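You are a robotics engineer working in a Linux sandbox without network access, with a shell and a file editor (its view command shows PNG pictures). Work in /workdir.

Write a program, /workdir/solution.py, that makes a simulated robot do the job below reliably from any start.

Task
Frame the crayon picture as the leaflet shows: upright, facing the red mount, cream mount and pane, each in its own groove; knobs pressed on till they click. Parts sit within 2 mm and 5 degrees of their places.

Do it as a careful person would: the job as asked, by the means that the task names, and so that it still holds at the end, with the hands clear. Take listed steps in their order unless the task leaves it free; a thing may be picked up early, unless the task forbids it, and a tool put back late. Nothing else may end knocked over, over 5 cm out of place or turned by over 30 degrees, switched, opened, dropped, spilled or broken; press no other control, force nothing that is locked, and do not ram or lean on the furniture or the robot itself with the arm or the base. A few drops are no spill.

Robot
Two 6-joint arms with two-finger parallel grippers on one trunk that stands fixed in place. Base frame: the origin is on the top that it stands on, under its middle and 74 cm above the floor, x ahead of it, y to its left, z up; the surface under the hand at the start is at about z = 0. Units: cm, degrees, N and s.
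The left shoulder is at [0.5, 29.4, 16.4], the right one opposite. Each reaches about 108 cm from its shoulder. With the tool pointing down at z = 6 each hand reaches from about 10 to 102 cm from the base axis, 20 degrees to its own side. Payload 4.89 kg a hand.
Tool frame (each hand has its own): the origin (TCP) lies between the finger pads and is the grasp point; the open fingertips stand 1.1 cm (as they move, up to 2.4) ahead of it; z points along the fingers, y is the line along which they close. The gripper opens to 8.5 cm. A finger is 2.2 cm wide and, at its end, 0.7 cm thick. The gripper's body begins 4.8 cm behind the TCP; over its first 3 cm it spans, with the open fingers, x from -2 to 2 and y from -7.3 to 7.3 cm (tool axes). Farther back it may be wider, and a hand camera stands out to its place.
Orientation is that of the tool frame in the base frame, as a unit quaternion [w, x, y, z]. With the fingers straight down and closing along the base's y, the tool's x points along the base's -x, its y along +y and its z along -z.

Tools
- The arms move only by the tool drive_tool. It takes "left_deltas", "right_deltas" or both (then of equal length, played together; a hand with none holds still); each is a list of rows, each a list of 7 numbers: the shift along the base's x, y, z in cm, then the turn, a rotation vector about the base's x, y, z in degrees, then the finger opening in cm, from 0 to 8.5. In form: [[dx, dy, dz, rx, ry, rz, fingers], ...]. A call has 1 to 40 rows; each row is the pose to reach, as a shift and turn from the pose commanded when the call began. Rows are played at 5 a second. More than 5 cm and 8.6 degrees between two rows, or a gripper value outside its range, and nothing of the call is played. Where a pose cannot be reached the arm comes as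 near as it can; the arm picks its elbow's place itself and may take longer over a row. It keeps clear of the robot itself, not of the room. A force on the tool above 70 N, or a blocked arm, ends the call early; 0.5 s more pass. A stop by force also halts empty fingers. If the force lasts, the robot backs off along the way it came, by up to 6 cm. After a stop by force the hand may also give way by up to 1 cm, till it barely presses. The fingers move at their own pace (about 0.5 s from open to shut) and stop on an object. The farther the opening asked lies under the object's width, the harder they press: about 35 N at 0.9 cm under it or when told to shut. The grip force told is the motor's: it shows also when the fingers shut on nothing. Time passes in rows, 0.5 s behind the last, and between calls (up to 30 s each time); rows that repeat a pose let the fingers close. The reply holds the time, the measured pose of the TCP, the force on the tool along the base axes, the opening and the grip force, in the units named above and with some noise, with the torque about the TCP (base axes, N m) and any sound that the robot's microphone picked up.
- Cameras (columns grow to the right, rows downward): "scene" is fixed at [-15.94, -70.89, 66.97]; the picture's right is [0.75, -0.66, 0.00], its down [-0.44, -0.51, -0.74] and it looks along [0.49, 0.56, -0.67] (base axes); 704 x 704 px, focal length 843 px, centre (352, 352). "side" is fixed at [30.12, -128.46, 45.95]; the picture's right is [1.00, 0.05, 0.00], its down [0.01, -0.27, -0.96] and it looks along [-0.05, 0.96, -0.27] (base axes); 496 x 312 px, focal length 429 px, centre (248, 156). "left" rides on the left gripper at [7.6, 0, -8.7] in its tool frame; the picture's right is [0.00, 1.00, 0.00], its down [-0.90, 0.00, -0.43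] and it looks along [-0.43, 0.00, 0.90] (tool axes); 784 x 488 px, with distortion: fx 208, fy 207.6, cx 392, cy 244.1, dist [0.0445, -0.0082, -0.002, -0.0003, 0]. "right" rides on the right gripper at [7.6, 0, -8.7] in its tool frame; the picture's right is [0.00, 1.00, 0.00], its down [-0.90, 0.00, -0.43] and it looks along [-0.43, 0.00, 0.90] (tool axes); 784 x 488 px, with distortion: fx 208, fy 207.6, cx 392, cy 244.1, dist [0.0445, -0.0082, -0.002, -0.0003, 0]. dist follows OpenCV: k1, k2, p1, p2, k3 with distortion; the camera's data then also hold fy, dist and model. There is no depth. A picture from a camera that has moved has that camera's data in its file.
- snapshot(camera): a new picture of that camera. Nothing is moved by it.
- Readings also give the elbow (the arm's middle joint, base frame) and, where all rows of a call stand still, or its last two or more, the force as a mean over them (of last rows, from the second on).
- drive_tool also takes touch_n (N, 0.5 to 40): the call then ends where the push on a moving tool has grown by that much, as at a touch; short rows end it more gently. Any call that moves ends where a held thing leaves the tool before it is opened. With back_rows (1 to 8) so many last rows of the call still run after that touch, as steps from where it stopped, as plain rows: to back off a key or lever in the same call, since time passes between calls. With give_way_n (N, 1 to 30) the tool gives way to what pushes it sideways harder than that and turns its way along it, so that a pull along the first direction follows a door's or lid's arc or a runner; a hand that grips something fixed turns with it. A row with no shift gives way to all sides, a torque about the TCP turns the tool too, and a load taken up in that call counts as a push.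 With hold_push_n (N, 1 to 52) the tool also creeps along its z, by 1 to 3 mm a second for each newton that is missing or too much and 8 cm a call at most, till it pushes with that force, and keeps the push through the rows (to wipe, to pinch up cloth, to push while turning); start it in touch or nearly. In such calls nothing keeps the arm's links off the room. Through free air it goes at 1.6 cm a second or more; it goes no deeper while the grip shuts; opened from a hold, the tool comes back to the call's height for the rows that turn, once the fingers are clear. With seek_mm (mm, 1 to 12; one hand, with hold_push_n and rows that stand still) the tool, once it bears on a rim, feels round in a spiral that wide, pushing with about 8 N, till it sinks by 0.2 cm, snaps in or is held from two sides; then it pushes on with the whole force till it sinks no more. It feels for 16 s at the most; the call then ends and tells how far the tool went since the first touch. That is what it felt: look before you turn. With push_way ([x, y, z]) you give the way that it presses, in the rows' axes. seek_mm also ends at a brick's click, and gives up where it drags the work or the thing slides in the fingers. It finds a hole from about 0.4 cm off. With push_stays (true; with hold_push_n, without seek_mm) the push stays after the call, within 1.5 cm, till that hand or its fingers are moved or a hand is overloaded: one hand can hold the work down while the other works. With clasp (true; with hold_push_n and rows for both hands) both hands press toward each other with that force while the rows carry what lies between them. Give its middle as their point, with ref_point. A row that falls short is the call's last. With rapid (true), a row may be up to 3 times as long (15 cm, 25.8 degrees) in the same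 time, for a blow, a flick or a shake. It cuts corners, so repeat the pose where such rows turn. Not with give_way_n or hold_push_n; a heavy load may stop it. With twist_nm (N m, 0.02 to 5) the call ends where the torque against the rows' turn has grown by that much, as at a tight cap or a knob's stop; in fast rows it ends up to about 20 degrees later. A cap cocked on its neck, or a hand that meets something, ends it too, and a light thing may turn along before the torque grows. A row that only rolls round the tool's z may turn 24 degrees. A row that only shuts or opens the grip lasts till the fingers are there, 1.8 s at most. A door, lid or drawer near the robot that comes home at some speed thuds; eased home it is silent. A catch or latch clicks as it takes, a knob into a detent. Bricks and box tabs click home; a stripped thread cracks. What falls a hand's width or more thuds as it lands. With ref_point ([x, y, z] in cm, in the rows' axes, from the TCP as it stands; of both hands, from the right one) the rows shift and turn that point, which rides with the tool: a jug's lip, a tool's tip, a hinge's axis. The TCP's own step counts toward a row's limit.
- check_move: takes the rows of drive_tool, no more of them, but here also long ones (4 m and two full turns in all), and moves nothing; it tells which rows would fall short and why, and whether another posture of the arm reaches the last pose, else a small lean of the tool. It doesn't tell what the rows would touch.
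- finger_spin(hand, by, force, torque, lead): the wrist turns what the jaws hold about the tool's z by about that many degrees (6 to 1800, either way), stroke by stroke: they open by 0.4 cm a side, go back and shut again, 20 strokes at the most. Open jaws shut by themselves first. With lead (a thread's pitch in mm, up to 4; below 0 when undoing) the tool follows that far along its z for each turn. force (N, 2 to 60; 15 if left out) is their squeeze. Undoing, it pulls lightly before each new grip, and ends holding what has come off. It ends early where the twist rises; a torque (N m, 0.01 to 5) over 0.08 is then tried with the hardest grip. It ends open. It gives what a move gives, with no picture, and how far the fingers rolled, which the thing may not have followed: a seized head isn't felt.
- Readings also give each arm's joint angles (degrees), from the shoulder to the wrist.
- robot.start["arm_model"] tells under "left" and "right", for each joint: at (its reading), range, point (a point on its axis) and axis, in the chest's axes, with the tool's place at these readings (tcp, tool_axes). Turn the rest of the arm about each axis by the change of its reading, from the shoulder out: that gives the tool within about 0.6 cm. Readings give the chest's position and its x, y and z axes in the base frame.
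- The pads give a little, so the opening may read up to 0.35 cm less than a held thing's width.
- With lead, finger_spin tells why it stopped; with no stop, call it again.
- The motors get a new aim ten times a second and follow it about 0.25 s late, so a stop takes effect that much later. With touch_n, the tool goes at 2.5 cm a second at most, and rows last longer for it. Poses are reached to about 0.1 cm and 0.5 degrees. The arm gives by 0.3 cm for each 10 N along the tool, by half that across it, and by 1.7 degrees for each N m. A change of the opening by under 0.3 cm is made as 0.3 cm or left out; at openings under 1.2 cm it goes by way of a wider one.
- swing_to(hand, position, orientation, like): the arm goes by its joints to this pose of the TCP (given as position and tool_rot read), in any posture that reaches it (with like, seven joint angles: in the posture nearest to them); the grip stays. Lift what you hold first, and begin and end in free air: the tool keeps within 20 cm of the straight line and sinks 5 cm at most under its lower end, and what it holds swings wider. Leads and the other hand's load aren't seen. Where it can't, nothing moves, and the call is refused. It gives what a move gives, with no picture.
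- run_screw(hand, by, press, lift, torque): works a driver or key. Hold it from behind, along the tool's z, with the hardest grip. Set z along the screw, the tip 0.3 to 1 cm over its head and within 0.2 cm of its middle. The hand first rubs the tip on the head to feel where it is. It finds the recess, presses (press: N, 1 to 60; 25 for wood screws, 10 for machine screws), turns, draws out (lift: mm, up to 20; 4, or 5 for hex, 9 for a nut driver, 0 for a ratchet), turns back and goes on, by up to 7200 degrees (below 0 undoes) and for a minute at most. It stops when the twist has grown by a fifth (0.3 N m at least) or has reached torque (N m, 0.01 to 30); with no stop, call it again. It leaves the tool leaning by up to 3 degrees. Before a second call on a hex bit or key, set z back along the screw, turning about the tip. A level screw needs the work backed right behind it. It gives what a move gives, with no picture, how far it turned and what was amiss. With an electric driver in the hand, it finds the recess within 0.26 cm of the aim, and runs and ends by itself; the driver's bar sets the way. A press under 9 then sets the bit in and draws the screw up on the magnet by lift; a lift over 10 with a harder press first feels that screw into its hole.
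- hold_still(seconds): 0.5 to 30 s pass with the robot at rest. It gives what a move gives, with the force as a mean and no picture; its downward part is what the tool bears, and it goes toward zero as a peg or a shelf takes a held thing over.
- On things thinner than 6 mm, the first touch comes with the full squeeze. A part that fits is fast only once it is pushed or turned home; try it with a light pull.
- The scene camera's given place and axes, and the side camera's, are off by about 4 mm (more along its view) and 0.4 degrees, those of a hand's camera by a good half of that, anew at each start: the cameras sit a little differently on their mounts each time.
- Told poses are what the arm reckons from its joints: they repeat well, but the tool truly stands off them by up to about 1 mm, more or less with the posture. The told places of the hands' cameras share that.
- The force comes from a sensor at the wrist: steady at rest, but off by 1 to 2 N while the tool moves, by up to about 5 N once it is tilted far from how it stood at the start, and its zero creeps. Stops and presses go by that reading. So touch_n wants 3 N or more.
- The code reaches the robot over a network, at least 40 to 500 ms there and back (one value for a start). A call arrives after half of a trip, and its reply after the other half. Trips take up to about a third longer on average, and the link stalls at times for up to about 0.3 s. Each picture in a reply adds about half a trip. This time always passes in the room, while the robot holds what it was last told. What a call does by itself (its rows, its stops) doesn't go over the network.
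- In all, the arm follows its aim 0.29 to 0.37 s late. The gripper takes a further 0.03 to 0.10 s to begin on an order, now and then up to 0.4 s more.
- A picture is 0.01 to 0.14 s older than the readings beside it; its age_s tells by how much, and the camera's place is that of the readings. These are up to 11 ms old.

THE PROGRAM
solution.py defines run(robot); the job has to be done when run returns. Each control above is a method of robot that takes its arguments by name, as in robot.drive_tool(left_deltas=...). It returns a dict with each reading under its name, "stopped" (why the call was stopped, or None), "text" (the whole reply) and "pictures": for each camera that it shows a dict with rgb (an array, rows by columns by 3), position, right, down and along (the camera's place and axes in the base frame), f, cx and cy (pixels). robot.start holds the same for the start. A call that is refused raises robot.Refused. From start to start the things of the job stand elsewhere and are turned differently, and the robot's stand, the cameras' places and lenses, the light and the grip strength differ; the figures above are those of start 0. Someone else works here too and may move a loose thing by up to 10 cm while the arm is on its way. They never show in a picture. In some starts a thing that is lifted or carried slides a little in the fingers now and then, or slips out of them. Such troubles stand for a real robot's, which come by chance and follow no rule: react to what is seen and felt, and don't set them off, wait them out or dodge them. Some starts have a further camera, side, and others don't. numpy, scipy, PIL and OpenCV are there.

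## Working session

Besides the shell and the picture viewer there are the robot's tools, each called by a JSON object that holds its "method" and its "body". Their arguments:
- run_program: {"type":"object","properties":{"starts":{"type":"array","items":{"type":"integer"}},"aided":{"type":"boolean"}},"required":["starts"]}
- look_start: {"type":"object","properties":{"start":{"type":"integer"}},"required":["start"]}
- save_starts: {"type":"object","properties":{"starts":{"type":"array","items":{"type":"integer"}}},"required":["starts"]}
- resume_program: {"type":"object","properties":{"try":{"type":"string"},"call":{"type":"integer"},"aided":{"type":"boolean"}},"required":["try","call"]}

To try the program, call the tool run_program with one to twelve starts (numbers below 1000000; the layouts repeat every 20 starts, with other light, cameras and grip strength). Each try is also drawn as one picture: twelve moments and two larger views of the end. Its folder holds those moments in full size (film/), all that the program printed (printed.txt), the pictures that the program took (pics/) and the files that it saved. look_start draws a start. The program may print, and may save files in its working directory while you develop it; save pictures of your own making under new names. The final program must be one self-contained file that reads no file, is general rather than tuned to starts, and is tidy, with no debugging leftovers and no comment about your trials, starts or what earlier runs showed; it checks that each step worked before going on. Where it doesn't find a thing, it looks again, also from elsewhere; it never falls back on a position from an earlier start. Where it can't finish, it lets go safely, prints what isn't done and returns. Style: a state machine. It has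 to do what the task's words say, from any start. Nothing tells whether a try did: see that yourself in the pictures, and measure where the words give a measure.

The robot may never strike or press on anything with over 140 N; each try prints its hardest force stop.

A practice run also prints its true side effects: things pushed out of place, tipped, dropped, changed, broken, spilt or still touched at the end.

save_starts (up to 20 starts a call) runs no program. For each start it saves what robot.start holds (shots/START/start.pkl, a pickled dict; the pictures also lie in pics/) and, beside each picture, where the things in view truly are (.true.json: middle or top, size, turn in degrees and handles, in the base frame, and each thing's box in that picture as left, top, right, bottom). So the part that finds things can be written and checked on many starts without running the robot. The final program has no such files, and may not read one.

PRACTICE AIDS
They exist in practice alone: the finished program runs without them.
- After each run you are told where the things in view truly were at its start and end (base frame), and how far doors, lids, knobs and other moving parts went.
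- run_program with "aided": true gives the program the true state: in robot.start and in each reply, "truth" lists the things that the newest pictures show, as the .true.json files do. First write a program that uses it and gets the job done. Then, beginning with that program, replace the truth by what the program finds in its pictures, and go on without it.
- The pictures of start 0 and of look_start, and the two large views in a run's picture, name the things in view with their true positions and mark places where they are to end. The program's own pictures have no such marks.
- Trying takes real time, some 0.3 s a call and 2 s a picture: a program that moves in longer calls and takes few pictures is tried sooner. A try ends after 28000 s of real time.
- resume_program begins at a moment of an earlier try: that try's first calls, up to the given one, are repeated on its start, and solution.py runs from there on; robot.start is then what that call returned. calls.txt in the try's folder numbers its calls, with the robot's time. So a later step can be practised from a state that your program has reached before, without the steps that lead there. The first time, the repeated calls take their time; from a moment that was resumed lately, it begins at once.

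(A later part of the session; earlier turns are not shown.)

{"method": "run_program", "body": {"starts": [536,537,538,539,540,541,542,543,544,545,546,547]}}

```text
start 536: the program ran to its end; ended at 763 s after 315 calls; force stops 0; side effects: none; picture: runs/055_start536/film.png
truly, at the start (base frame, cm): slate frame foot middle [29.3, 2.9, 1.3], turned 8.0 degrees; grooved frame post middle [40.1, -19.7, 8.8], turned -90.0 degrees; grooved frame post middle [40.1, -27.2, 8.8], turned -90.0 degrees; frame top rail middle [34.0, -12.7, 3.3], turned 0.0 degrees; mounted crayon picture middle [29.0, 30.9, 6.7], turned -107.0 degrees; red window mount middle [40.9, 27.3, 6.6], turned -107.0 degrees; cream window mount middle [23.1, 32.6, 6.6], turned -107.0 degrees; acrylic pane middle [34.9, 29.1, 6.6], turned -107.0 degrees; brass frame knob middle [28.1, -19.8, 2.7], turned -90.0 degrees; brass frame knob middle [28.1, -27.3, 2.7], turned -90.0 degrees; picture frame leaflet middle [62.8, 1.1, 13.3], turned -90.0 degrees; frame parts board middle [34.1, -20.7, 1.6], turned -90.0 degrees
truly, at the end (base frame, cm): slate frame foot middle [29.3, 2.9, 1.3], turned 8.0 degrees; grooved frame post middle [38.3, 4.1, 9.4], turned -172.0 degrees; grooved frame post middle [20.4, 1.7, 9.4], turned 8.0 degrees; frame top rail middle [29.3, 2.9, 15.7], turned 8.0 degrees; mounted crayon picture middle [29.5, 1.9, 8.7], turned -172.0 degrees; red window mount middle [29.4, 2.6, 8.7], turned -172.0 degrees; cream window mount middle [29.3, 3.2, 8.7], turned -172.0 degrees; acrylic pane middle [29.2, 3.9, 8.7], turned -172.0 degrees; brass frame knob middle [38.6, 4.2, 17.3], turned -82.0 degrees; brass frame knob middle [20.1, 1.6, 17.3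], turned -22.0 degrees; sheet board middle [32.9, 29.7, 0.9], turned -107.0 degrees; frame parts board middle [34.1, -20.7, 1.6], turned -90.0 degrees
The picture is framed.

start 537: the program ran to its end; ended at 785 s after 321 calls; force stops 0; side effects: none; picture: runs/055_start537/film.png
truly, at the start (base frame, cm): slate frame foot middle [40.4, -14.2, 1.3], turned 74.0 degrees; grooved frame post middle [41.0, -49.8, 8.8], turned -99.0 degrees; grooved frame post middle [39.8, -57.2, 8.8], turned -99.0 degrees; frame top rail middle [36.1, -41.9, 3.3], turned -9.0 degrees; mounted crayon picture middle [27.2, 22.2, 6.7], turned -105.0 degrees; red window mount middle [39.2, 18.9, 6.6], turned -105.0 degrees; cream window mount middle [21.3, 23.8, 6.6], turned -105.0 degrees; acrylic pane middle [33.1, 20.5, 6.6], turned -105.0 degrees; brass frame knob middle [29.1, -47.9, 2.7], turned -99.0 degrees; brass frame knob middle [28.0, -55.3, 2.7], turned -99.0 degrees; picture frame leaflet middle [60.5, -11.4, 13.3], turned -90.0 degrees
truly, at the end (base frame, cm): slate frame foot middle [40.4, -14.2, 1.3], turned 74.0 degrees; grooved frame post middle [42.9, -5.5, 9.4], turned -106.0 degrees; grooved frame post middle [37.9, -22.8, 9.4], turned 74.0 degrees; frame top rail middle [40.4, -14.1, 15.7], turned 74.0 degrees; mounted crayon picture middle [41.4, -14.5, 8.7], turned -106.0 degrees; red window mount middle [40.7, -14.3, 8.7], turned -106.0 degrees; cream window mount middle [40.0, -14.1, 8.7], turned -106.0 degrees; acrylic pane middle [39.4, -13.9, 8.7], turned -106.0 degrees; brass frame knob middle [37.8, -23.1, 17.3], turned -77.0 degrees; brass frame knob middle [43.0, -5.2, 17.3], turned -16.0 degrees; picture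 frame leaflet middle [60.5, -11.4, 13.3], turned -90.0 degrees; sheet board middle [31.1, 21.1, 0.9], turned -105.0 degrees; frame parts board middle [34.9, -49.8, 1.6], turned -99.0 degrees
The picture is framed.

start 538: the program ran to its end; ended at 732 s after 314 calls; force stops 0; side effects: none; picture: runs/055_start538/film.png
truly, at the start (base frame, cm): slate frame foot middle [27.2, 12.9, 1.3], turned 3.0 degrees; grooved frame post middle [40.0, -18.9, 8.8], turned -95.0 degrees; grooved frame post middle [39.4, -26.4, 8.8], turned -95.0 degrees; frame top rail middle [34.6, -11.5, 3.3], turned -5.0 degrees; mounted crayon picture middle [31.1, 44.2, 6.7], turned -88.0 degrees; red window mount middle [43.5, 44.6, 6.6], turned -88.0 degrees; cream window mount middle [24.9, 44.0, 6.6], turned -88.0 degrees; acrylic pane middle [37.3, 44.4, 6.6], turned -88.0 degrees; brass frame knob middle [28.1, -18.0, 2.7], turned -95.0 degrees; brass frame knob middle [27.5, -25.4, 2.7], turned -95.0 degrees; picture frame leaflet middle [63.1, 4.2, 13.3], turned -91.0 degrees; sheet board middle [35.2, 44.4, 0.9], turned -88.0 degrees; frame parts board middle [34.0, -19.4, 1.6], turned -95.0 degrees
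truly, at the end (base frame, cm): slate frame foot middle [27.2, 12.9, 1.3], turned 3.0 degrees; grooved frame post middle [36.2, 13.4, 9.4], turned -177.0 degrees; grooved frame post middle [18.2, 12.4, 9.4], turned 3.0 degrees; frame top rail middle [27.2, 13.0, 15.7], turned 3.0 degrees; mounted crayon picture middle [27.3, 11.8, 8.7], turned -177.0 degrees; red window mount middle [27.2, 12.5, 8.7], turned -177.0 degrees; cream window mount middle [27.2, 13.2, 8.7], turned -177.0 degrees; acrylic pane middle [27.1, 13.9, 8.7], turned -177.0 degrees; brass frame knob middle [36.5, 13.4, 17.3], turned -57.0 degrees; brass frame knob middle [17.9, 12.4, 17.3], turned -26.0 degrees; sheet board middle [35.2, 44.4, 0.9], turned -88.0 degrees; frame parts board middle [34.0, -19.4, 1.6], turned -95.0 degrees
The picture is framed.

start 539: the program ran to its end; ended at 753 s after 323 calls; force stops 0; side effects: none; picture: runs/055_start539/film.png
truly, at the start (base frame, cm): slate frame foot middle [35.3, -10.4, 1.3], turned 18.0 degrees; grooved frame post middle [38.9, -34.5, 8.8], turned -81.0 degrees; grooved frame post middle [40.0, -41.9, 8.8], turned -81.0 degrees; frame top rail middle [31.9, -28.5, 3.3], turned 9.0 degrees; mounted crayon picture middle [30.4, 25.1, 6.7], turned -97.0 degrees; red window mount middle [42.8, 23.6, 6.6], turned -97.0 degrees; cream window mount middle [24.3, 25.8, 6.6], turned -97.0 degrees; acrylic pane middle [36.6, 24.3, 6.6], turned -97.0 degrees; brass frame knob middle [27.0, -36.3, 2.7], turned -81.0 degrees; brass frame knob middle [28.2, -43.7, 2.7], turned -81.0 degrees; picture frame leaflet middle [63.2, -7.0, 13.3], turned -91.0 degrees; frame parts board middle [33.1, -36.4, 1.6], turned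 -81.0 degrees; sheet board middle [34.5, 24.6, 0.9], turned -97.0 degrees
truly, at the end (base frame, cm): slate frame foot middle [35.3, -10.4, 1.3], turned 18.0 degrees; grooved frame post middle [43.8, -7.6, 9.4], turned -161.0 degrees; grooved frame post middle [26.7, -13.3, 9.4], turned 18.0 degrees; frame top rail middle [35.2, -10.4, 15.7], turned 19.0 degrees; mounted crayon picture middle [35.7, -11.4, 8.7], turned -161.0 degrees; red window mount middle [35.4, -10.8, 8.7], turned -162.0 degrees; cream window mount middle [35.2, -10.1, 8.7], turned -162.0 degrees; acrylic pane middle [35.0, -9.4, 8.7], turned -161.0 degrees; brass frame knob middle [44.1, -7.5, 17.3], turned -102.0 degrees; brass frame knob middle [26.4, -13.4, 17.3], turned -71.0 degrees; frame parts board middle [33.1, -36.4, 1.6], turned -81.0 degrees; sheet board middle [34.5, 24.6, 0.9], turned -97.0 degrees; picture frame leaflet middle [63.2, -7.0, 13.3], turned -91.0 degrees
The picture is framed.

start 540: the program ran to its end; ended at 703 s after 312 calls; force stops 0; side effects: none; picture: runs/055_start540/film.png
truly, at the start (base frame, cm): slate frame foot middle [29.9, -5.3, 1.3], turned -180.0 degrees; grooved frame post middle [35.1, -35.0, 8.8], turned -84.0 degrees; grooved frame post middle [35.9, -42.5, 8.8], turned -84.0 degrees; frame top rail middle [28.3, -28.7, 3.3], turned 6.0 degrees; mounted crayon picture middle [23.2, 19.8, 6.7], turned -98.0 degrees; red window mount middle [35.6, 18.1, 6.6], turned -98.0 degrees; cream window mount middle [17.1, 20.6, 6.6], turned -98.0 degrees; acrylic pane middle [29.4, 19.0, 6.6], turned -98.0 degrees; brass frame knob middle [23.1, -36.3, 2.7], turned -84.0 degrees; brass frame knob middle [23.9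, -43.8, 2.7], turned -84.0 degrees; picture frame leaflet middle [57.1, -6.3, 13.3], turned -89.0 degrees; frame parts board middle [29.2, -36.7, 1.6], turned -84.0 degrees; sheet board middle [27.3, 19.2, 0.9], turned -98.0 degrees
truly, at the end (base frame, cm): slate frame foot middle [29.9, -5.3, 1.3], turned -180.0 degrees; grooved frame post middle [38.9, -5.2, 9.4], turned -180.0 degrees; grooved frame post middle [20.9, -5.3, 9.4], turned 0.0 degrees; frame top rail middle [29.9, -5.3, 15.7], turned 0.0 degrees; mounted crayon picture middle [30.0, -6.4, 8.7], turned -180.0 degrees; red window mount middle [30.0, -5.6, 8.7], turned -180.0 degrees; cream window mount middle [30.0, -4.9, 8.7], turned -180.0 degrees; acrylic pane middle [29.9, -4.3, 8.7], turned -180.0 degrees; brass frame knob middle [20.6, -5.3, 17.3], turned -90.0 degrees; brass frame knob middle [39.2, -5.2, 17.3], turned -90.0 degrees; frame parts board middle [29.2, -36.7, 1.6], turned -84.0 degrees; picture frame leaflet middle [57.1, -6.3, 13.3], turned -89.0 degrees
The picture is framed.

start 541: the program ran to its end; ended at 719 s after 331 calls; force stops 0; side effects: none; picture: runs/055_start541/film.png
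truly, at the start (base frame, cm): slate frame foot middle [31.3, 2.1, 1.3], turned -24.0 degrees; grooved frame post middle [40.8, -33.3, 8.8], turned -95.0 degrees; grooved frame post middle [40.2, -40.8, 8.8], turned -95.0 degrees; frame top rail middle [35.4, -25.9, 3.3], turned -5.0 degrees; mounted crayon picture middle [30.1, 28.8, 6.7], turned -81.0 degrees; red window mount middle [42.4, 30.7, 6.6], turned -81.0 degrees; cream window mount middle [24.0, 27.8, 6.6], turned -81.0 degrees; acrylic pane middle [36.2, 29.7, 6.6], turned -81.0 degrees; brass frame knob middle [28.9, -32.3, 2.7], turned -95.0 degrees; brass frame knob middle [28.2, -39.8, 2.7], turned -95.0 degrees; picture frame leaflet middle [62.6, 1.7, 13.3], turned -91.0 degrees; frame parts board middle [34.8, -33.8, 1.6], turned -95.0 degrees; sheet board middle [34.1, 29.4, 0.9], turned -81.0 degrees
truly, at the end (base frame, cm): slate frame foot middle [31.3, 2.1, 1.3], turned -24.0 degrees; grooved frame post middle [39.6, -1.5, 9.4], turned 156.0 degrees; grooved frame post middle [23.0, 5.7, 9.4], turned -24.0 degrees; frame top rail middle [31.3, 2.1, 15.7], turned -24.0 degrees; mounted crayon picture middle [31.7, 3.1, 8.7], turned -23.0 degrees; red window mount middle [31.4, 2.4, 8.7], turned -23.0 degrees; cream window mount middle [31.2, 1.7, 8.7], turned -23.0 degrees; acrylic pane middle [30.9, 1.1, 8.7], turned -23.0 degrees; brass frame knob middle [22.7, 5.8, 17.3], turned -54.0 degrees; brass frame knob middle [39.9, -1.6, 17.3], turned -84.0 degrees; frame parts board middle [34.8, -33.8, 1.6], turned -95.0 degrees; sheet board middle [34.1, 29.4, 0.9], turned -81.0 degrees
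The picture is framed.

start 542: the program ran to its end; ended at 1499 s after 565 calls; force stops 0; side effects: none; picture: runs/055_start542/film.png
truly, at the start (base frame, cm): slate frame foot middle [28.4, 11.1, 1.3], turned 99.0 degrees; grooved frame post middle [39.8, -20.0, 8.8], turned -93.0 degrees; grooved frame post middle [39.4, -27.4, 8.8], turned -93.0 degrees; frame top rail middle [34.1, -12.7, 3.3], turned -3.0 degrees; mounted crayon picture middle [28.6, 42.9, 6.7], turned -103.0 degrees; red window mount middle [40.7, 40.2, 6.6], turned -103.0 degrees; cream window mount middle [22.6, 44.3, 6.6], turned -103.0 degrees; acrylic pane middle [34.6, 41.6, 6.6], turned -103.0 degrees; brass frame knob middle [27.8, -19.4, 2.7], turned -93.0 degrees; brass frame knob middle [27.4, -26.9, 2.7], turned -93.0 degrees; picture frame leaflet middle [61.7, 6.4, 13.3], turned -90.0 degrees; sheet board middle [32.5, 42.0, 0.9], turned -103.0 degrees; frame parts board middle [33.7, -20.7, 1.6], turned -93.0 degrees
truly, at the end (base frame, cm): slate frame foot middle [28.4, 11.1, 1.3], turned 99.0 degrees; grooved frame post middle [26.9, 19.9, 9.4], turned -81.0 degrees; grooved frame post middle [29.9, 2.1, 9.4], turned 99.0 degrees; frame top rail middle [28.4, 11.0, 15.7], turned 100.0 degrees; mounted crayon picture middle [29.4, 11.2, 8.7], turned -81.0 degrees; red window mount middle [28.7, 11.1, 8.7], turned -81.0 degrees; cream window mount middle [28.1, 10.9, 8.7], turned -81.0 degrees; acrylic pane middle [27.4, 10.8, 8.7], turned -81.0 degrees; brass frame knob middle [26.9, 20.2, 17.3], turned -51.0 degrees; brass frame knob middle [29.9, 1.8, 17.3], turned 35.0 degrees; sheet board middle [32.6, 42.1, 0.9], turned -103.0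 degrees; frame parts board middle [33.7, -20.7, 1.6], turned -93.0 degrees; picture frame leaflet middle [61.7, 6.4, 13.3], turned -90.0 degrees
insert: the pane did not go in
carry: the right arm did not arrive (stopped in row 12 (right hand): the held thing left the tool; the commanded pose is now the measured one)
The picture is framed.

start 543: the program ran to its end; ended at 714 s after 323 calls; force stops 0; side effects: none; picture: runs/055_start543/film.png
truly, at the start (base frame, cm): slate frame foot middle [34.8, 0.0, 1.3], turned -92.0 degrees; grooved frame post middle [40.7, -37.6, 8.8], turned -82.0 degrees; grooved frame post middle [41.7, -45.0, 8.8], turned -82.0 degrees; frame top rail middle [33.8, -31.5, 3.3], turned 8.0 degrees; mounted crayon picture middle [28.4, 33.1, 6.7], turned -109.0 degrees; red window mount middle [40.2, 29.0, 6.6], turned -109.0 degrees; cream window mount middle [22.6, 35.1, 6.6], turned -109.0 degrees; acrylic pane middle [34.2, 31.0, 6.6], turned -109.0 degrees; brass frame knob middle [28.8, -39.2, 2.7], turned -82.0 degrees; brass frame knob middle [29.8, -46.6, 2.7], turned -82.0 degrees; picture frame leaflet middle [62.5, -2.5, 13.3], turned -90.0 degrees; frame parts board middle [34.9, -39.4, 1.6], turned -82.0 degrees; sheet board middle [32.3, 31.7, 0.9], turned -109.0 degrees
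truly, at the end (base frame, cm): slate frame foot middle [34.8, 0.0, 1.3], turned -92.0 degrees; grooved frame post middle [35.1, 9.0, 9.4], turned -92.0 degrees; grooved frame post middle [34.5, -9.0, 9.4], turned 88.0 degrees; frame top rail middle [34.7, 0.0, 15.7], turned 88.0 degrees; mounted crayon picture middle [35.8, -0.1, 8.7], turned -92.0 degrees; cream window mount middle [34.4, 0.0, 8.7], turned -92.0 degrees; acrylic pane middle [33.7, 0.0, 8.7], turned -92.0 degrees; brass frame knob middle [34.4, -9.3, 17.3], turned -62.0 degrees; brass frame knob middle [35.1, 9.3, 17.3], turned -32.0 degrees; frame parts board middle [34.9, -39.4, 1.6], turned -82.0 degrees; sheet board middle [32.3, 31.7, 0.9], turned -109.0 degrees
The picture is framed.

start 544: the program ran to its end; ended at 890 s after 363 calls; force stops 0; side effects: none; picture: runs/055_start544/film.png
truly, at the start (base frame, cm): slate frame foot middle [30.7, 11.5, 1.3], turned 87.0 degrees; grooved frame post middle [42.8, -28.5, 8.8], turned -81.0 degrees; grooved frame post middle [43.9, -35.9, 8.8], turned -81.0 degrees; frame top rail middle [35.8, -22.5, 3.3], turned 9.0 degrees; mounted crayon picture middle [29.1, 42.3, 6.7], turned -77.0 degrees; red window mount middle [41.3, 45.0, 6.6], turned -77.0 degrees; cream window mount middle [23.1, 41.0, 6.6], turned -77.0 degrees; acrylic pane middle [35.2, 43.7, 6.6], turned -77.0 degrees; brass frame knob middle [30.9, -30.3, 2.7], turned -81.0 degrees; brass frame knob middle [32.1, -37.8, 2.7], turned -81.0 degrees; picture frame leaflet middle [62.5, 7.4, 13.3], turned -92.0 degrees; sheet board middle [33.1, 43.2, 0.9], turned -77.0 degrees
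truly, at the end (base frame, cm): slate frame foot middle [30.7, 11.5, 1.3], turned 87.0 degrees; grooved frame post middle [31.2, 20.5, 9.4], turned -93.0 degrees; grooved frame post middle [30.2, 2.6, 9.4], turned 87.0 degrees; frame top rail middle [30.7, 11.5, 15.7], turned 87.0 degrees; mounted crayon picture middle [31.8, 11.5, 8.7], turned -93.0 degrees; red window mount middle [31.0, 11.6, 8.7], turned -93.0 degrees; cream window mount middle [30.3, 11.6, 8.7], turned -93.0 degrees; acrylic pane middle [29.6, 11.7, 8.7], turned -93.0 degrees; brass frame knob middle [31.2, 20.9, 17.3], turned -3.0 degrees; brass frame knob middle [30.2, 2.2, 17.3], turned 2.0 degrees; frame parts board middle [37.0, -30.4, 1.6], turned -81.0 degrees; sheet board middle [33.1, 43.2, 0.9], turned -77.0 degrees; picture frame leaflet middle [62.5, 7.4, 13.3], turned -92.0 degrees
approach: the knob is not where it was
The picture is framed.

start 545: the program ran to its end; ended at 918 s after 362 calls; force stops 0; side effects: none; picture: runs/055_start545/film.png
truly, at the start (base frame, cm): slate frame foot middle [27.4, -3.4, 1.3], turned -99.0 degrees; grooved frame post middle [40.4, -33.1, 8.8], turned -96.0 degrees; grooved frame post middle [39.6, -40.5, 8.8], turned -96.0 degrees; frame top rail middle [35.1, -25.5, 3.3], turned -6.0 degrees; mounted crayon picture middle [30.6, 33.8, 6.7], turned -98.0 degrees; red window mount middle [42.9, 32.1, 6.6], turned -98.0 degrees; cream window mount middle [24.5, 34.7, 6.6], turned -98.0 degrees; acrylic pane middle [36.7, 33.0, 6.6], turned -98.0 degrees; brass frame knob middle [28.4, -31.8, 2.7], turned -96.0 degrees; brass frame knob middle [27.6, -39.3, 2.7], turned -96.0 degrees; picture frame leaflet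 middle [62.5, -2.5, 13.3], turned -90.0 degrees; frame parts board middle [34.3, -33.4, 1.6], turned -96.0 degrees; sheet board middle [34.6, 33.3, 0.9], turned -98.0 degrees
truly, at the end (base frame, cm): slate frame foot middle [27.4, -3.4, 1.3], turned -99.0 degrees; grooved frame post middle [28.8, 5.5, 9.4], turned -99.0 degrees; grooved frame post middle [26.0, -12.4, 9.4], turned 81.0 degrees; frame top rail middle [27.5, -3.4, 15.7], turned 81.0 degrees; mounted crayon picture middle [28.5, -3.6, 8.7], turned -99.0 degrees; red window mount middle [27.7, -3.5, 8.7], turned -99.0 degrees; cream window mount middle [27.0, -3.4, 8.7], turned -99.0 degrees; acrylic pane middle [26.4, -3.3, 8.7], turned -99.0 degrees; brass frame knob middle [28.9, 5.8, 17.3], turned -68.0 degrees; brass frame knob middle [26.0, -12.7, 17.3], turned -99.0 degrees; sheet board middle [34.6, 33.3, 0.9], turned -98.0 degrees; frame parts board middle [34.3, -33.4, 1.6], turned -96.0 degrees
approach: the board is not where it was
The picture is framed.

start 546: the program ran to its end; ended at 802 s after 335 calls; force stops 0; side effects: none; picture: runs/055_start546/film.png
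truly, at the start (base frame, cm): slate frame foot middle [39.2, 4.6, 1.3], turned -68.0 degrees; grooved frame post middle [43.7, -35.0, 8.8], turned -95.0 degrees; grooved frame post middle [43.1, -42.5, 8.8], turned -95.0 degrees; frame top rail middle [38.4, -27.5, 3.3], turned -5.0 degrees; mounted crayon picture middle [28.8, 38.2, 6.7], turned -74.0 degrees; red window mount middle [40.8, 41.7, 6.6], turned -74.0 degrees; cream window mount middle [22.9, 36.5, 6.6], turned -74.0 degrees; acrylic pane middle [34.8, 39.9, 6.6], turned -74.0 degrees; brass frame knob middle [31.8, -33.9, 2.7], turned -95.0 degrees; brass frame knob middle [31.1, -41.3, 2.7], turned -95.0 degrees; picture frame leaflet middle [62.0, 1.5, 13.3], turned -90.0 degrees; sheet board middle [32.8, 39.3, 0.9], turned -74.0 degrees; frame parts board middle [37.7, -35.4, 1.6], turned -95.0 degrees
truly, at the end (base frame, cm): slate frame foot middle [39.2, 4.6, 1.3], turned -68.0 degrees; grooved frame post middle [35.8, 13.0, 9.4], turned -68.0 degrees; grooved frame post middle [42.6, -3.7, 9.4], turned 112.0 degrees; frame top rail middle [39.2, 4.7, 15.7], turned 112.0 degrees; mounted crayon picture middle [40.1, 5.0, 8.7], turned -68.0 degrees; red window mount middle [39.5, 4.7, 8.7], turned -68.0 degrees; cream window mount middle [38.9, 4.5, 8.7], turned -68.0 degrees; acrylic pane middle [38.2, 4.2, 8.7], turned -68.0 degrees; brass frame knob middle [35.7, 13.2, 17.3], turned -7.0 degrees; brass frame knob middle [42.7, -4.0, 17.3], turned -69.0 degrees; frame parts board middle [37.7, -35.4, 1.6], turned -95.0 degrees; sheet board middle [32.7, 39.3, 0.9], turned -74.0 degrees
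The picture is framed.

start 547: the program ran to its end; ended at 810 s after 340 calls; force stops 0; side effects: none; picture: runs/055_start547/film.png
truly, at the start (base frame, cm): slate frame foot middle [35.4, 6.1, 1.3], turned -45.0 degrees; grooved frame post middle [40.4, -27.0, 8.8], turned -96.0 degrees; grooved frame post middle [39.7, -34.5, 8.8], turned -96.0 degrees; frame top rail middle [35.2, -19.5, 3.3], turned -6.0 degrees; mounted crayon picture middle [27.2, 39.3, 6.7], turned -80.0 degrees; red window mount middle [39.4, 41.6, 6.6], turned -80.0 degrees; cream window mount middle [21.2, 38.2, 6.6], turned -80.0 degrees; acrylic pane middle [33.3, 40.4, 6.6], turned -80.0 degrees; brass frame knob middle [28.5, -25.8, 2.7], turned -96.0 degrees; brass frame knob middle [27.7, -33.3, 2.7], turned -96.0 degrees; picture frame leaflet middle [60.8, 9.7, 13.3], turned -92.0 degrees; frame parts board middle [34.4, -27.4, 1.6], turned -96.0 degrees
truly, at the end (base frame, cm): slate frame foot middle [35.4, 6.1, 1.3], turned -45.0 degrees; grooved frame post middle [41.7, -0.3, 9.4], turned 135.0 degrees; grooved frame post middle [29.1, 12.5, 9.4], turned -46.0 degrees; frame top rail middle [35.4, 6.1, 15.7], turned 135.0 degrees; mounted crayon picture middle [36.2, 6.8, 8.7], turned -45.0 degrees; red window mount middle [35.7, 6.3, 8.7], turned -45.0 degrees; cream window mount middle [35.1, 5.8, 8.7], turned -45.0 degrees; acrylic pane middle [34.7, 5.3, 8.7], turned -45.0 degrees; brass frame knob middle [28.9, 12.7, 17.3], turned -75.0 degrees; brass frame knob middle [41.9, -0.5, 17.3], turned -75.0 degrees; frame parts board middle [34.4, -27.4, 1.6], turned -96.0 degrees; picture frame leaflet middle [60.8, 9.7, 13.3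], turned -92.0 degrees; sheet board middle [31.2, 40.0, 0.9], turned -80.0 degrees
The picture is framed.
```

```bash
cd /workdir && cmp solution.py tmp/solution_0310.py && ls runs/055_start543 runs/055_start543/film && ls runs/055_start543/pics | tail -12 | tr '\n' ' ' && cat runs/055_start543/printed.txt; tail -5 runs/055_start543/calls.txt | cut -c1-200
```

```text
runs/055_start543:
calls.txt
film
film.png
pics
printed.txt
solution.py

runs/055_start543/film:
00_0s.png
01_33s.png
02_60s.png
03_97s.png
04_135s.png
05_172s.png
06_227s.png
07_289s.png
08_359s.png
09_482s.png
10_606s.png
11_714s.png
341_left.json 341_left.png 343_right.json 343_right.png 344_left.json 344_left.png 361_left.json 361_left.png 363_left.json 363_left.png 365_left.json 365_left.png The picture is framed.
319 703.7 s snapshot
320 707.4 s drive_tool
321 707.5 s snapshot
322 712.4 s drive_tool
323 713.8 s drive_tool
```

View /workdir/runs/055_start543/film.png

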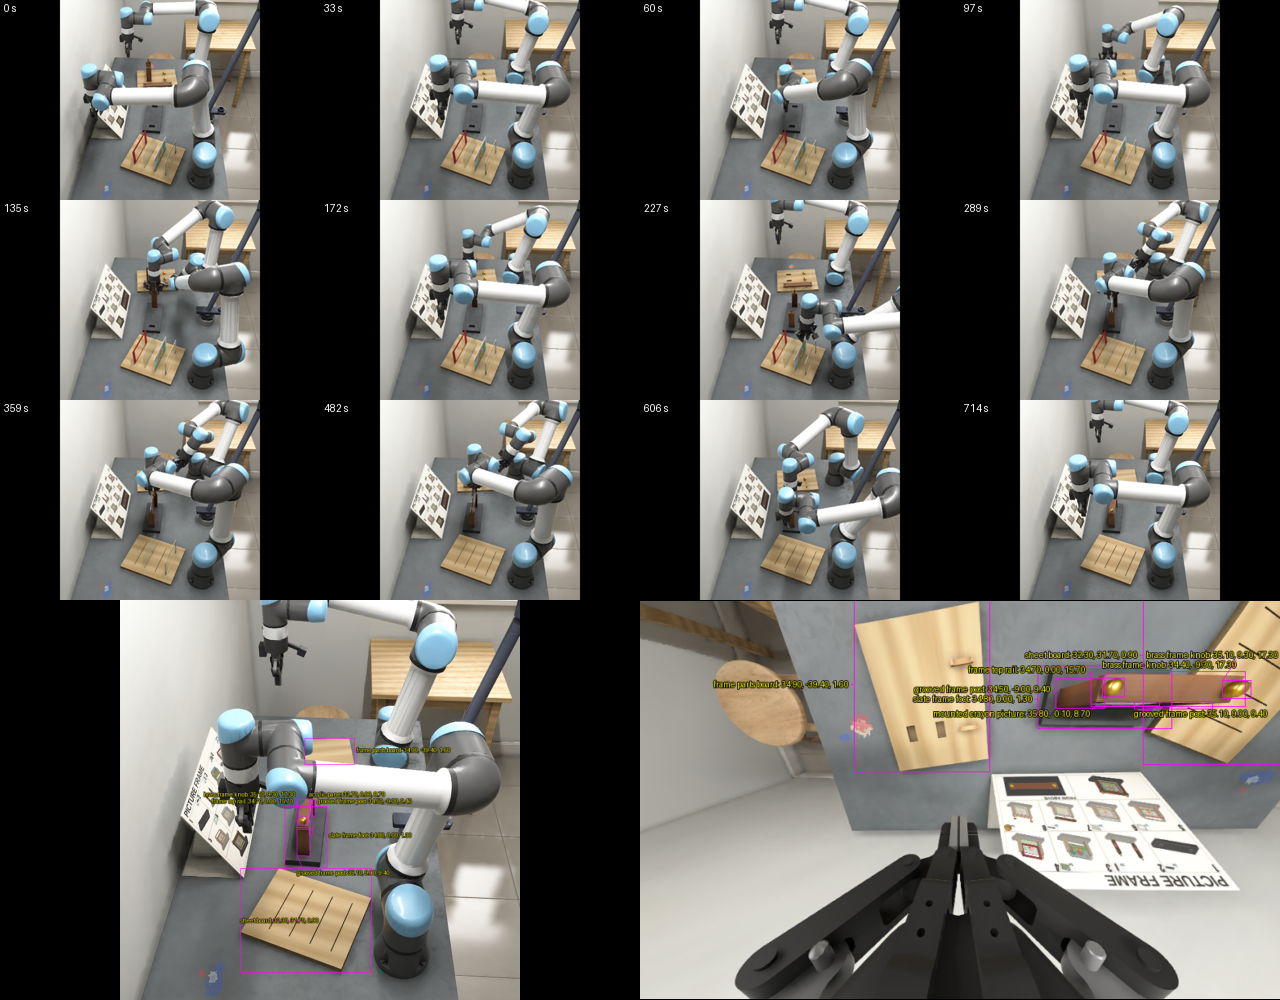

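View /workdir/runs/055_start542/film.png

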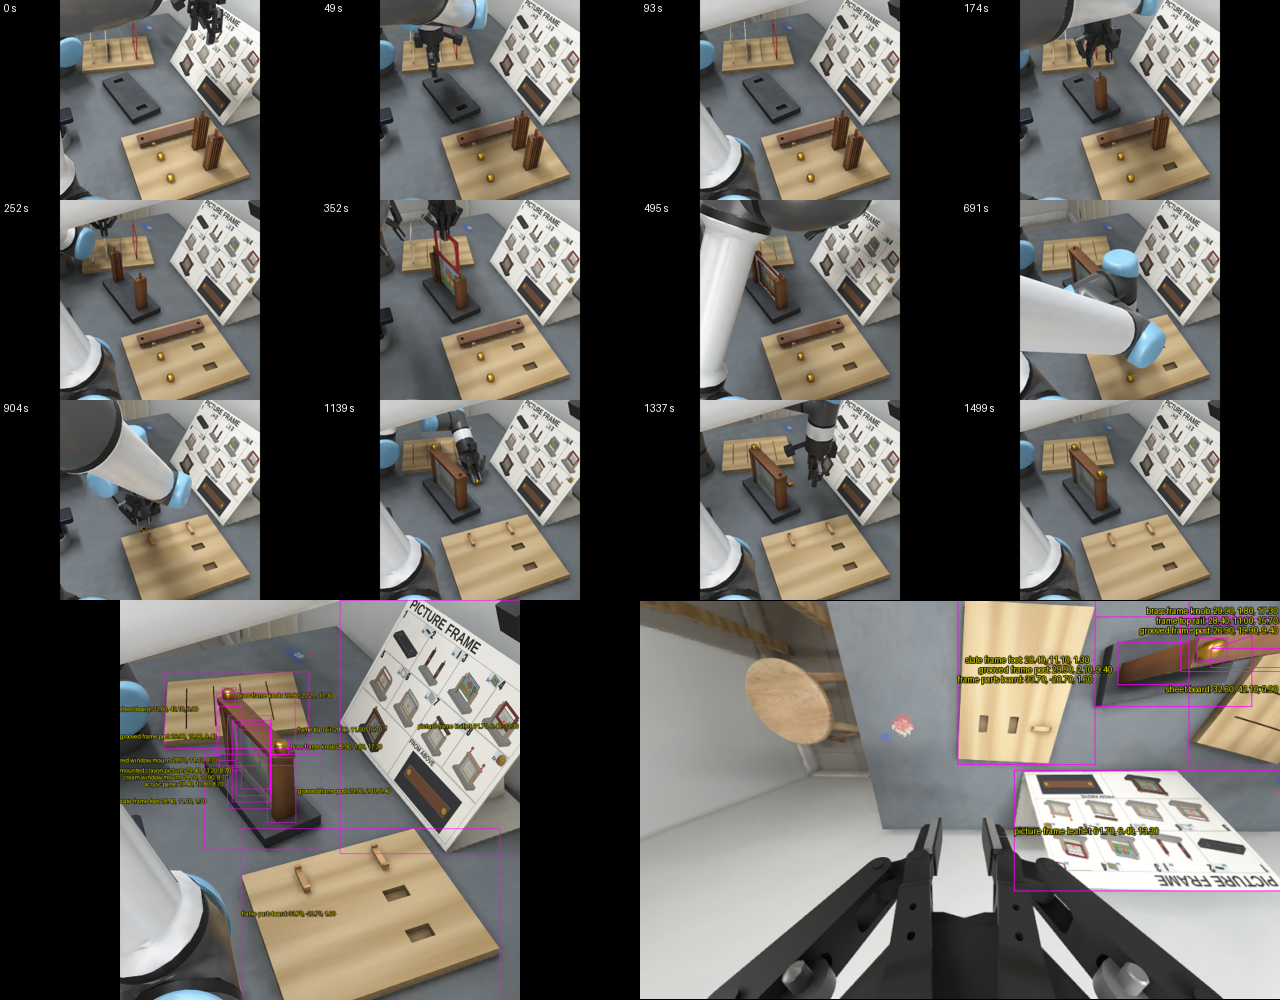

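```bash
cd /workdir && cmp solution.py tmp/solution_0310.py && echo same && python3 -m py_compile solution.py && echo compiles && grep -nE "open\(|pickle|np\.load|imread|imwrite|truth" solution.py; ls runs/055_start543/pics | grep png | tail -12; tail -15 runs/055_start543/printed.txt
```

```text
same
compiles
304_right.png
312_left.png
314_right.png
315_left.png
330_right.png
333_right.png
341_left.png
343_right.png
344_left.png
361_left.png
363_left.png
365_left.png
The picture is framed.
```

View /workdir/runs/055_start543/pics/361_left.png

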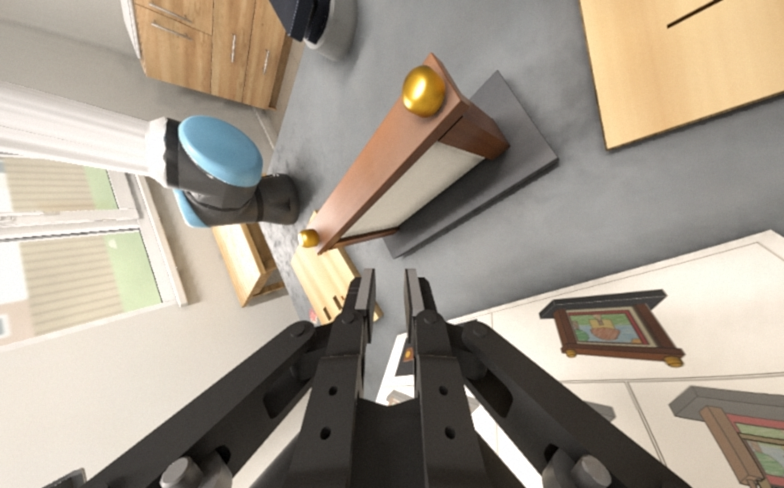

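View /workdir/runs/055_start543/pics/363_left.png

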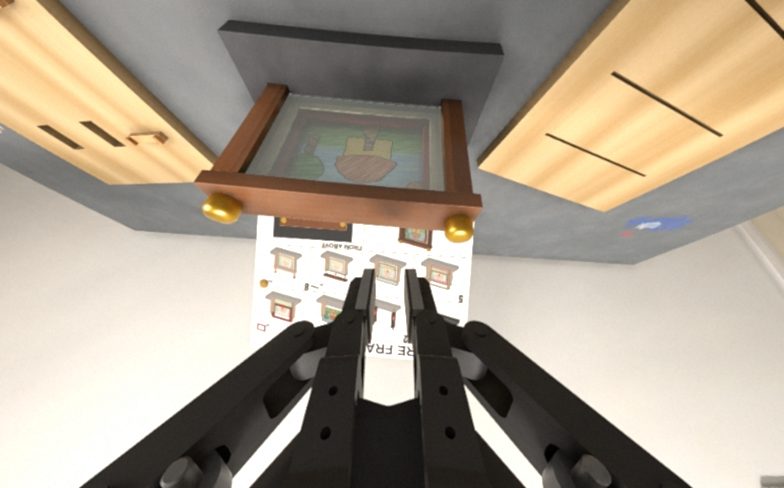

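View /workdir/runs/055_start543/pics/365_left.png

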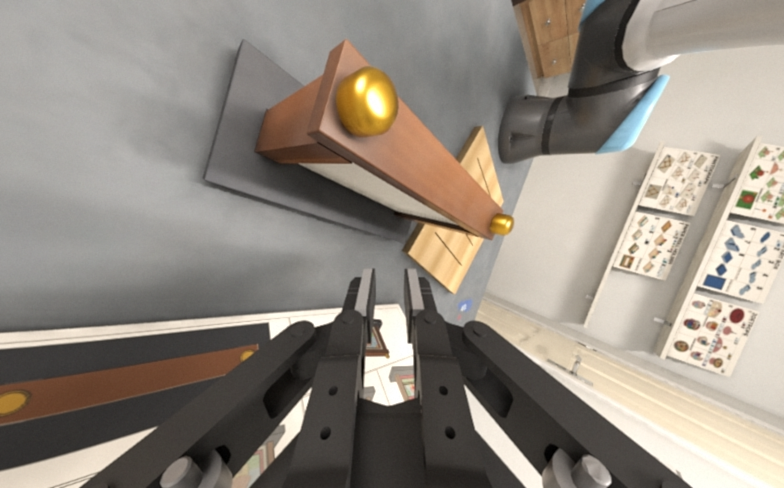

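```bash
cd /workdir && python3 -c "
from PIL import Image
im=Image.open('runs/055_start543/pics/363_left.png').crop((180,10,520,260)).resize((1020,750),Image.LANCZOS).rotate(180)
im.save('tmp/zoom543.png')"
```

```text
(no output)
```

View /workdir/tmp/zoom543.png

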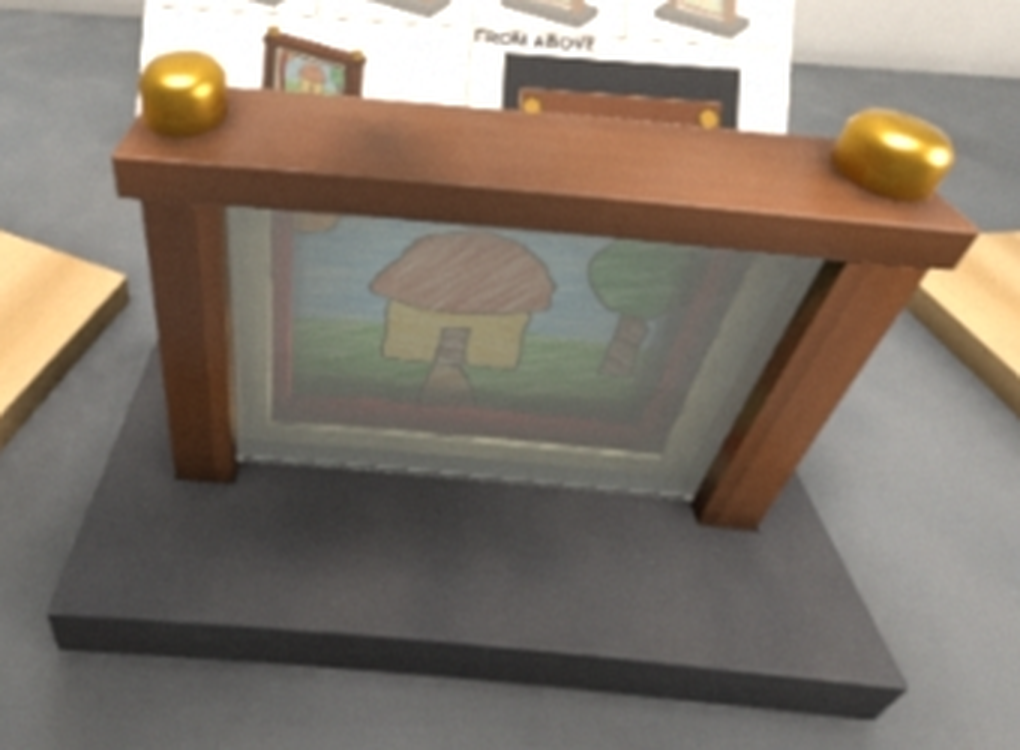

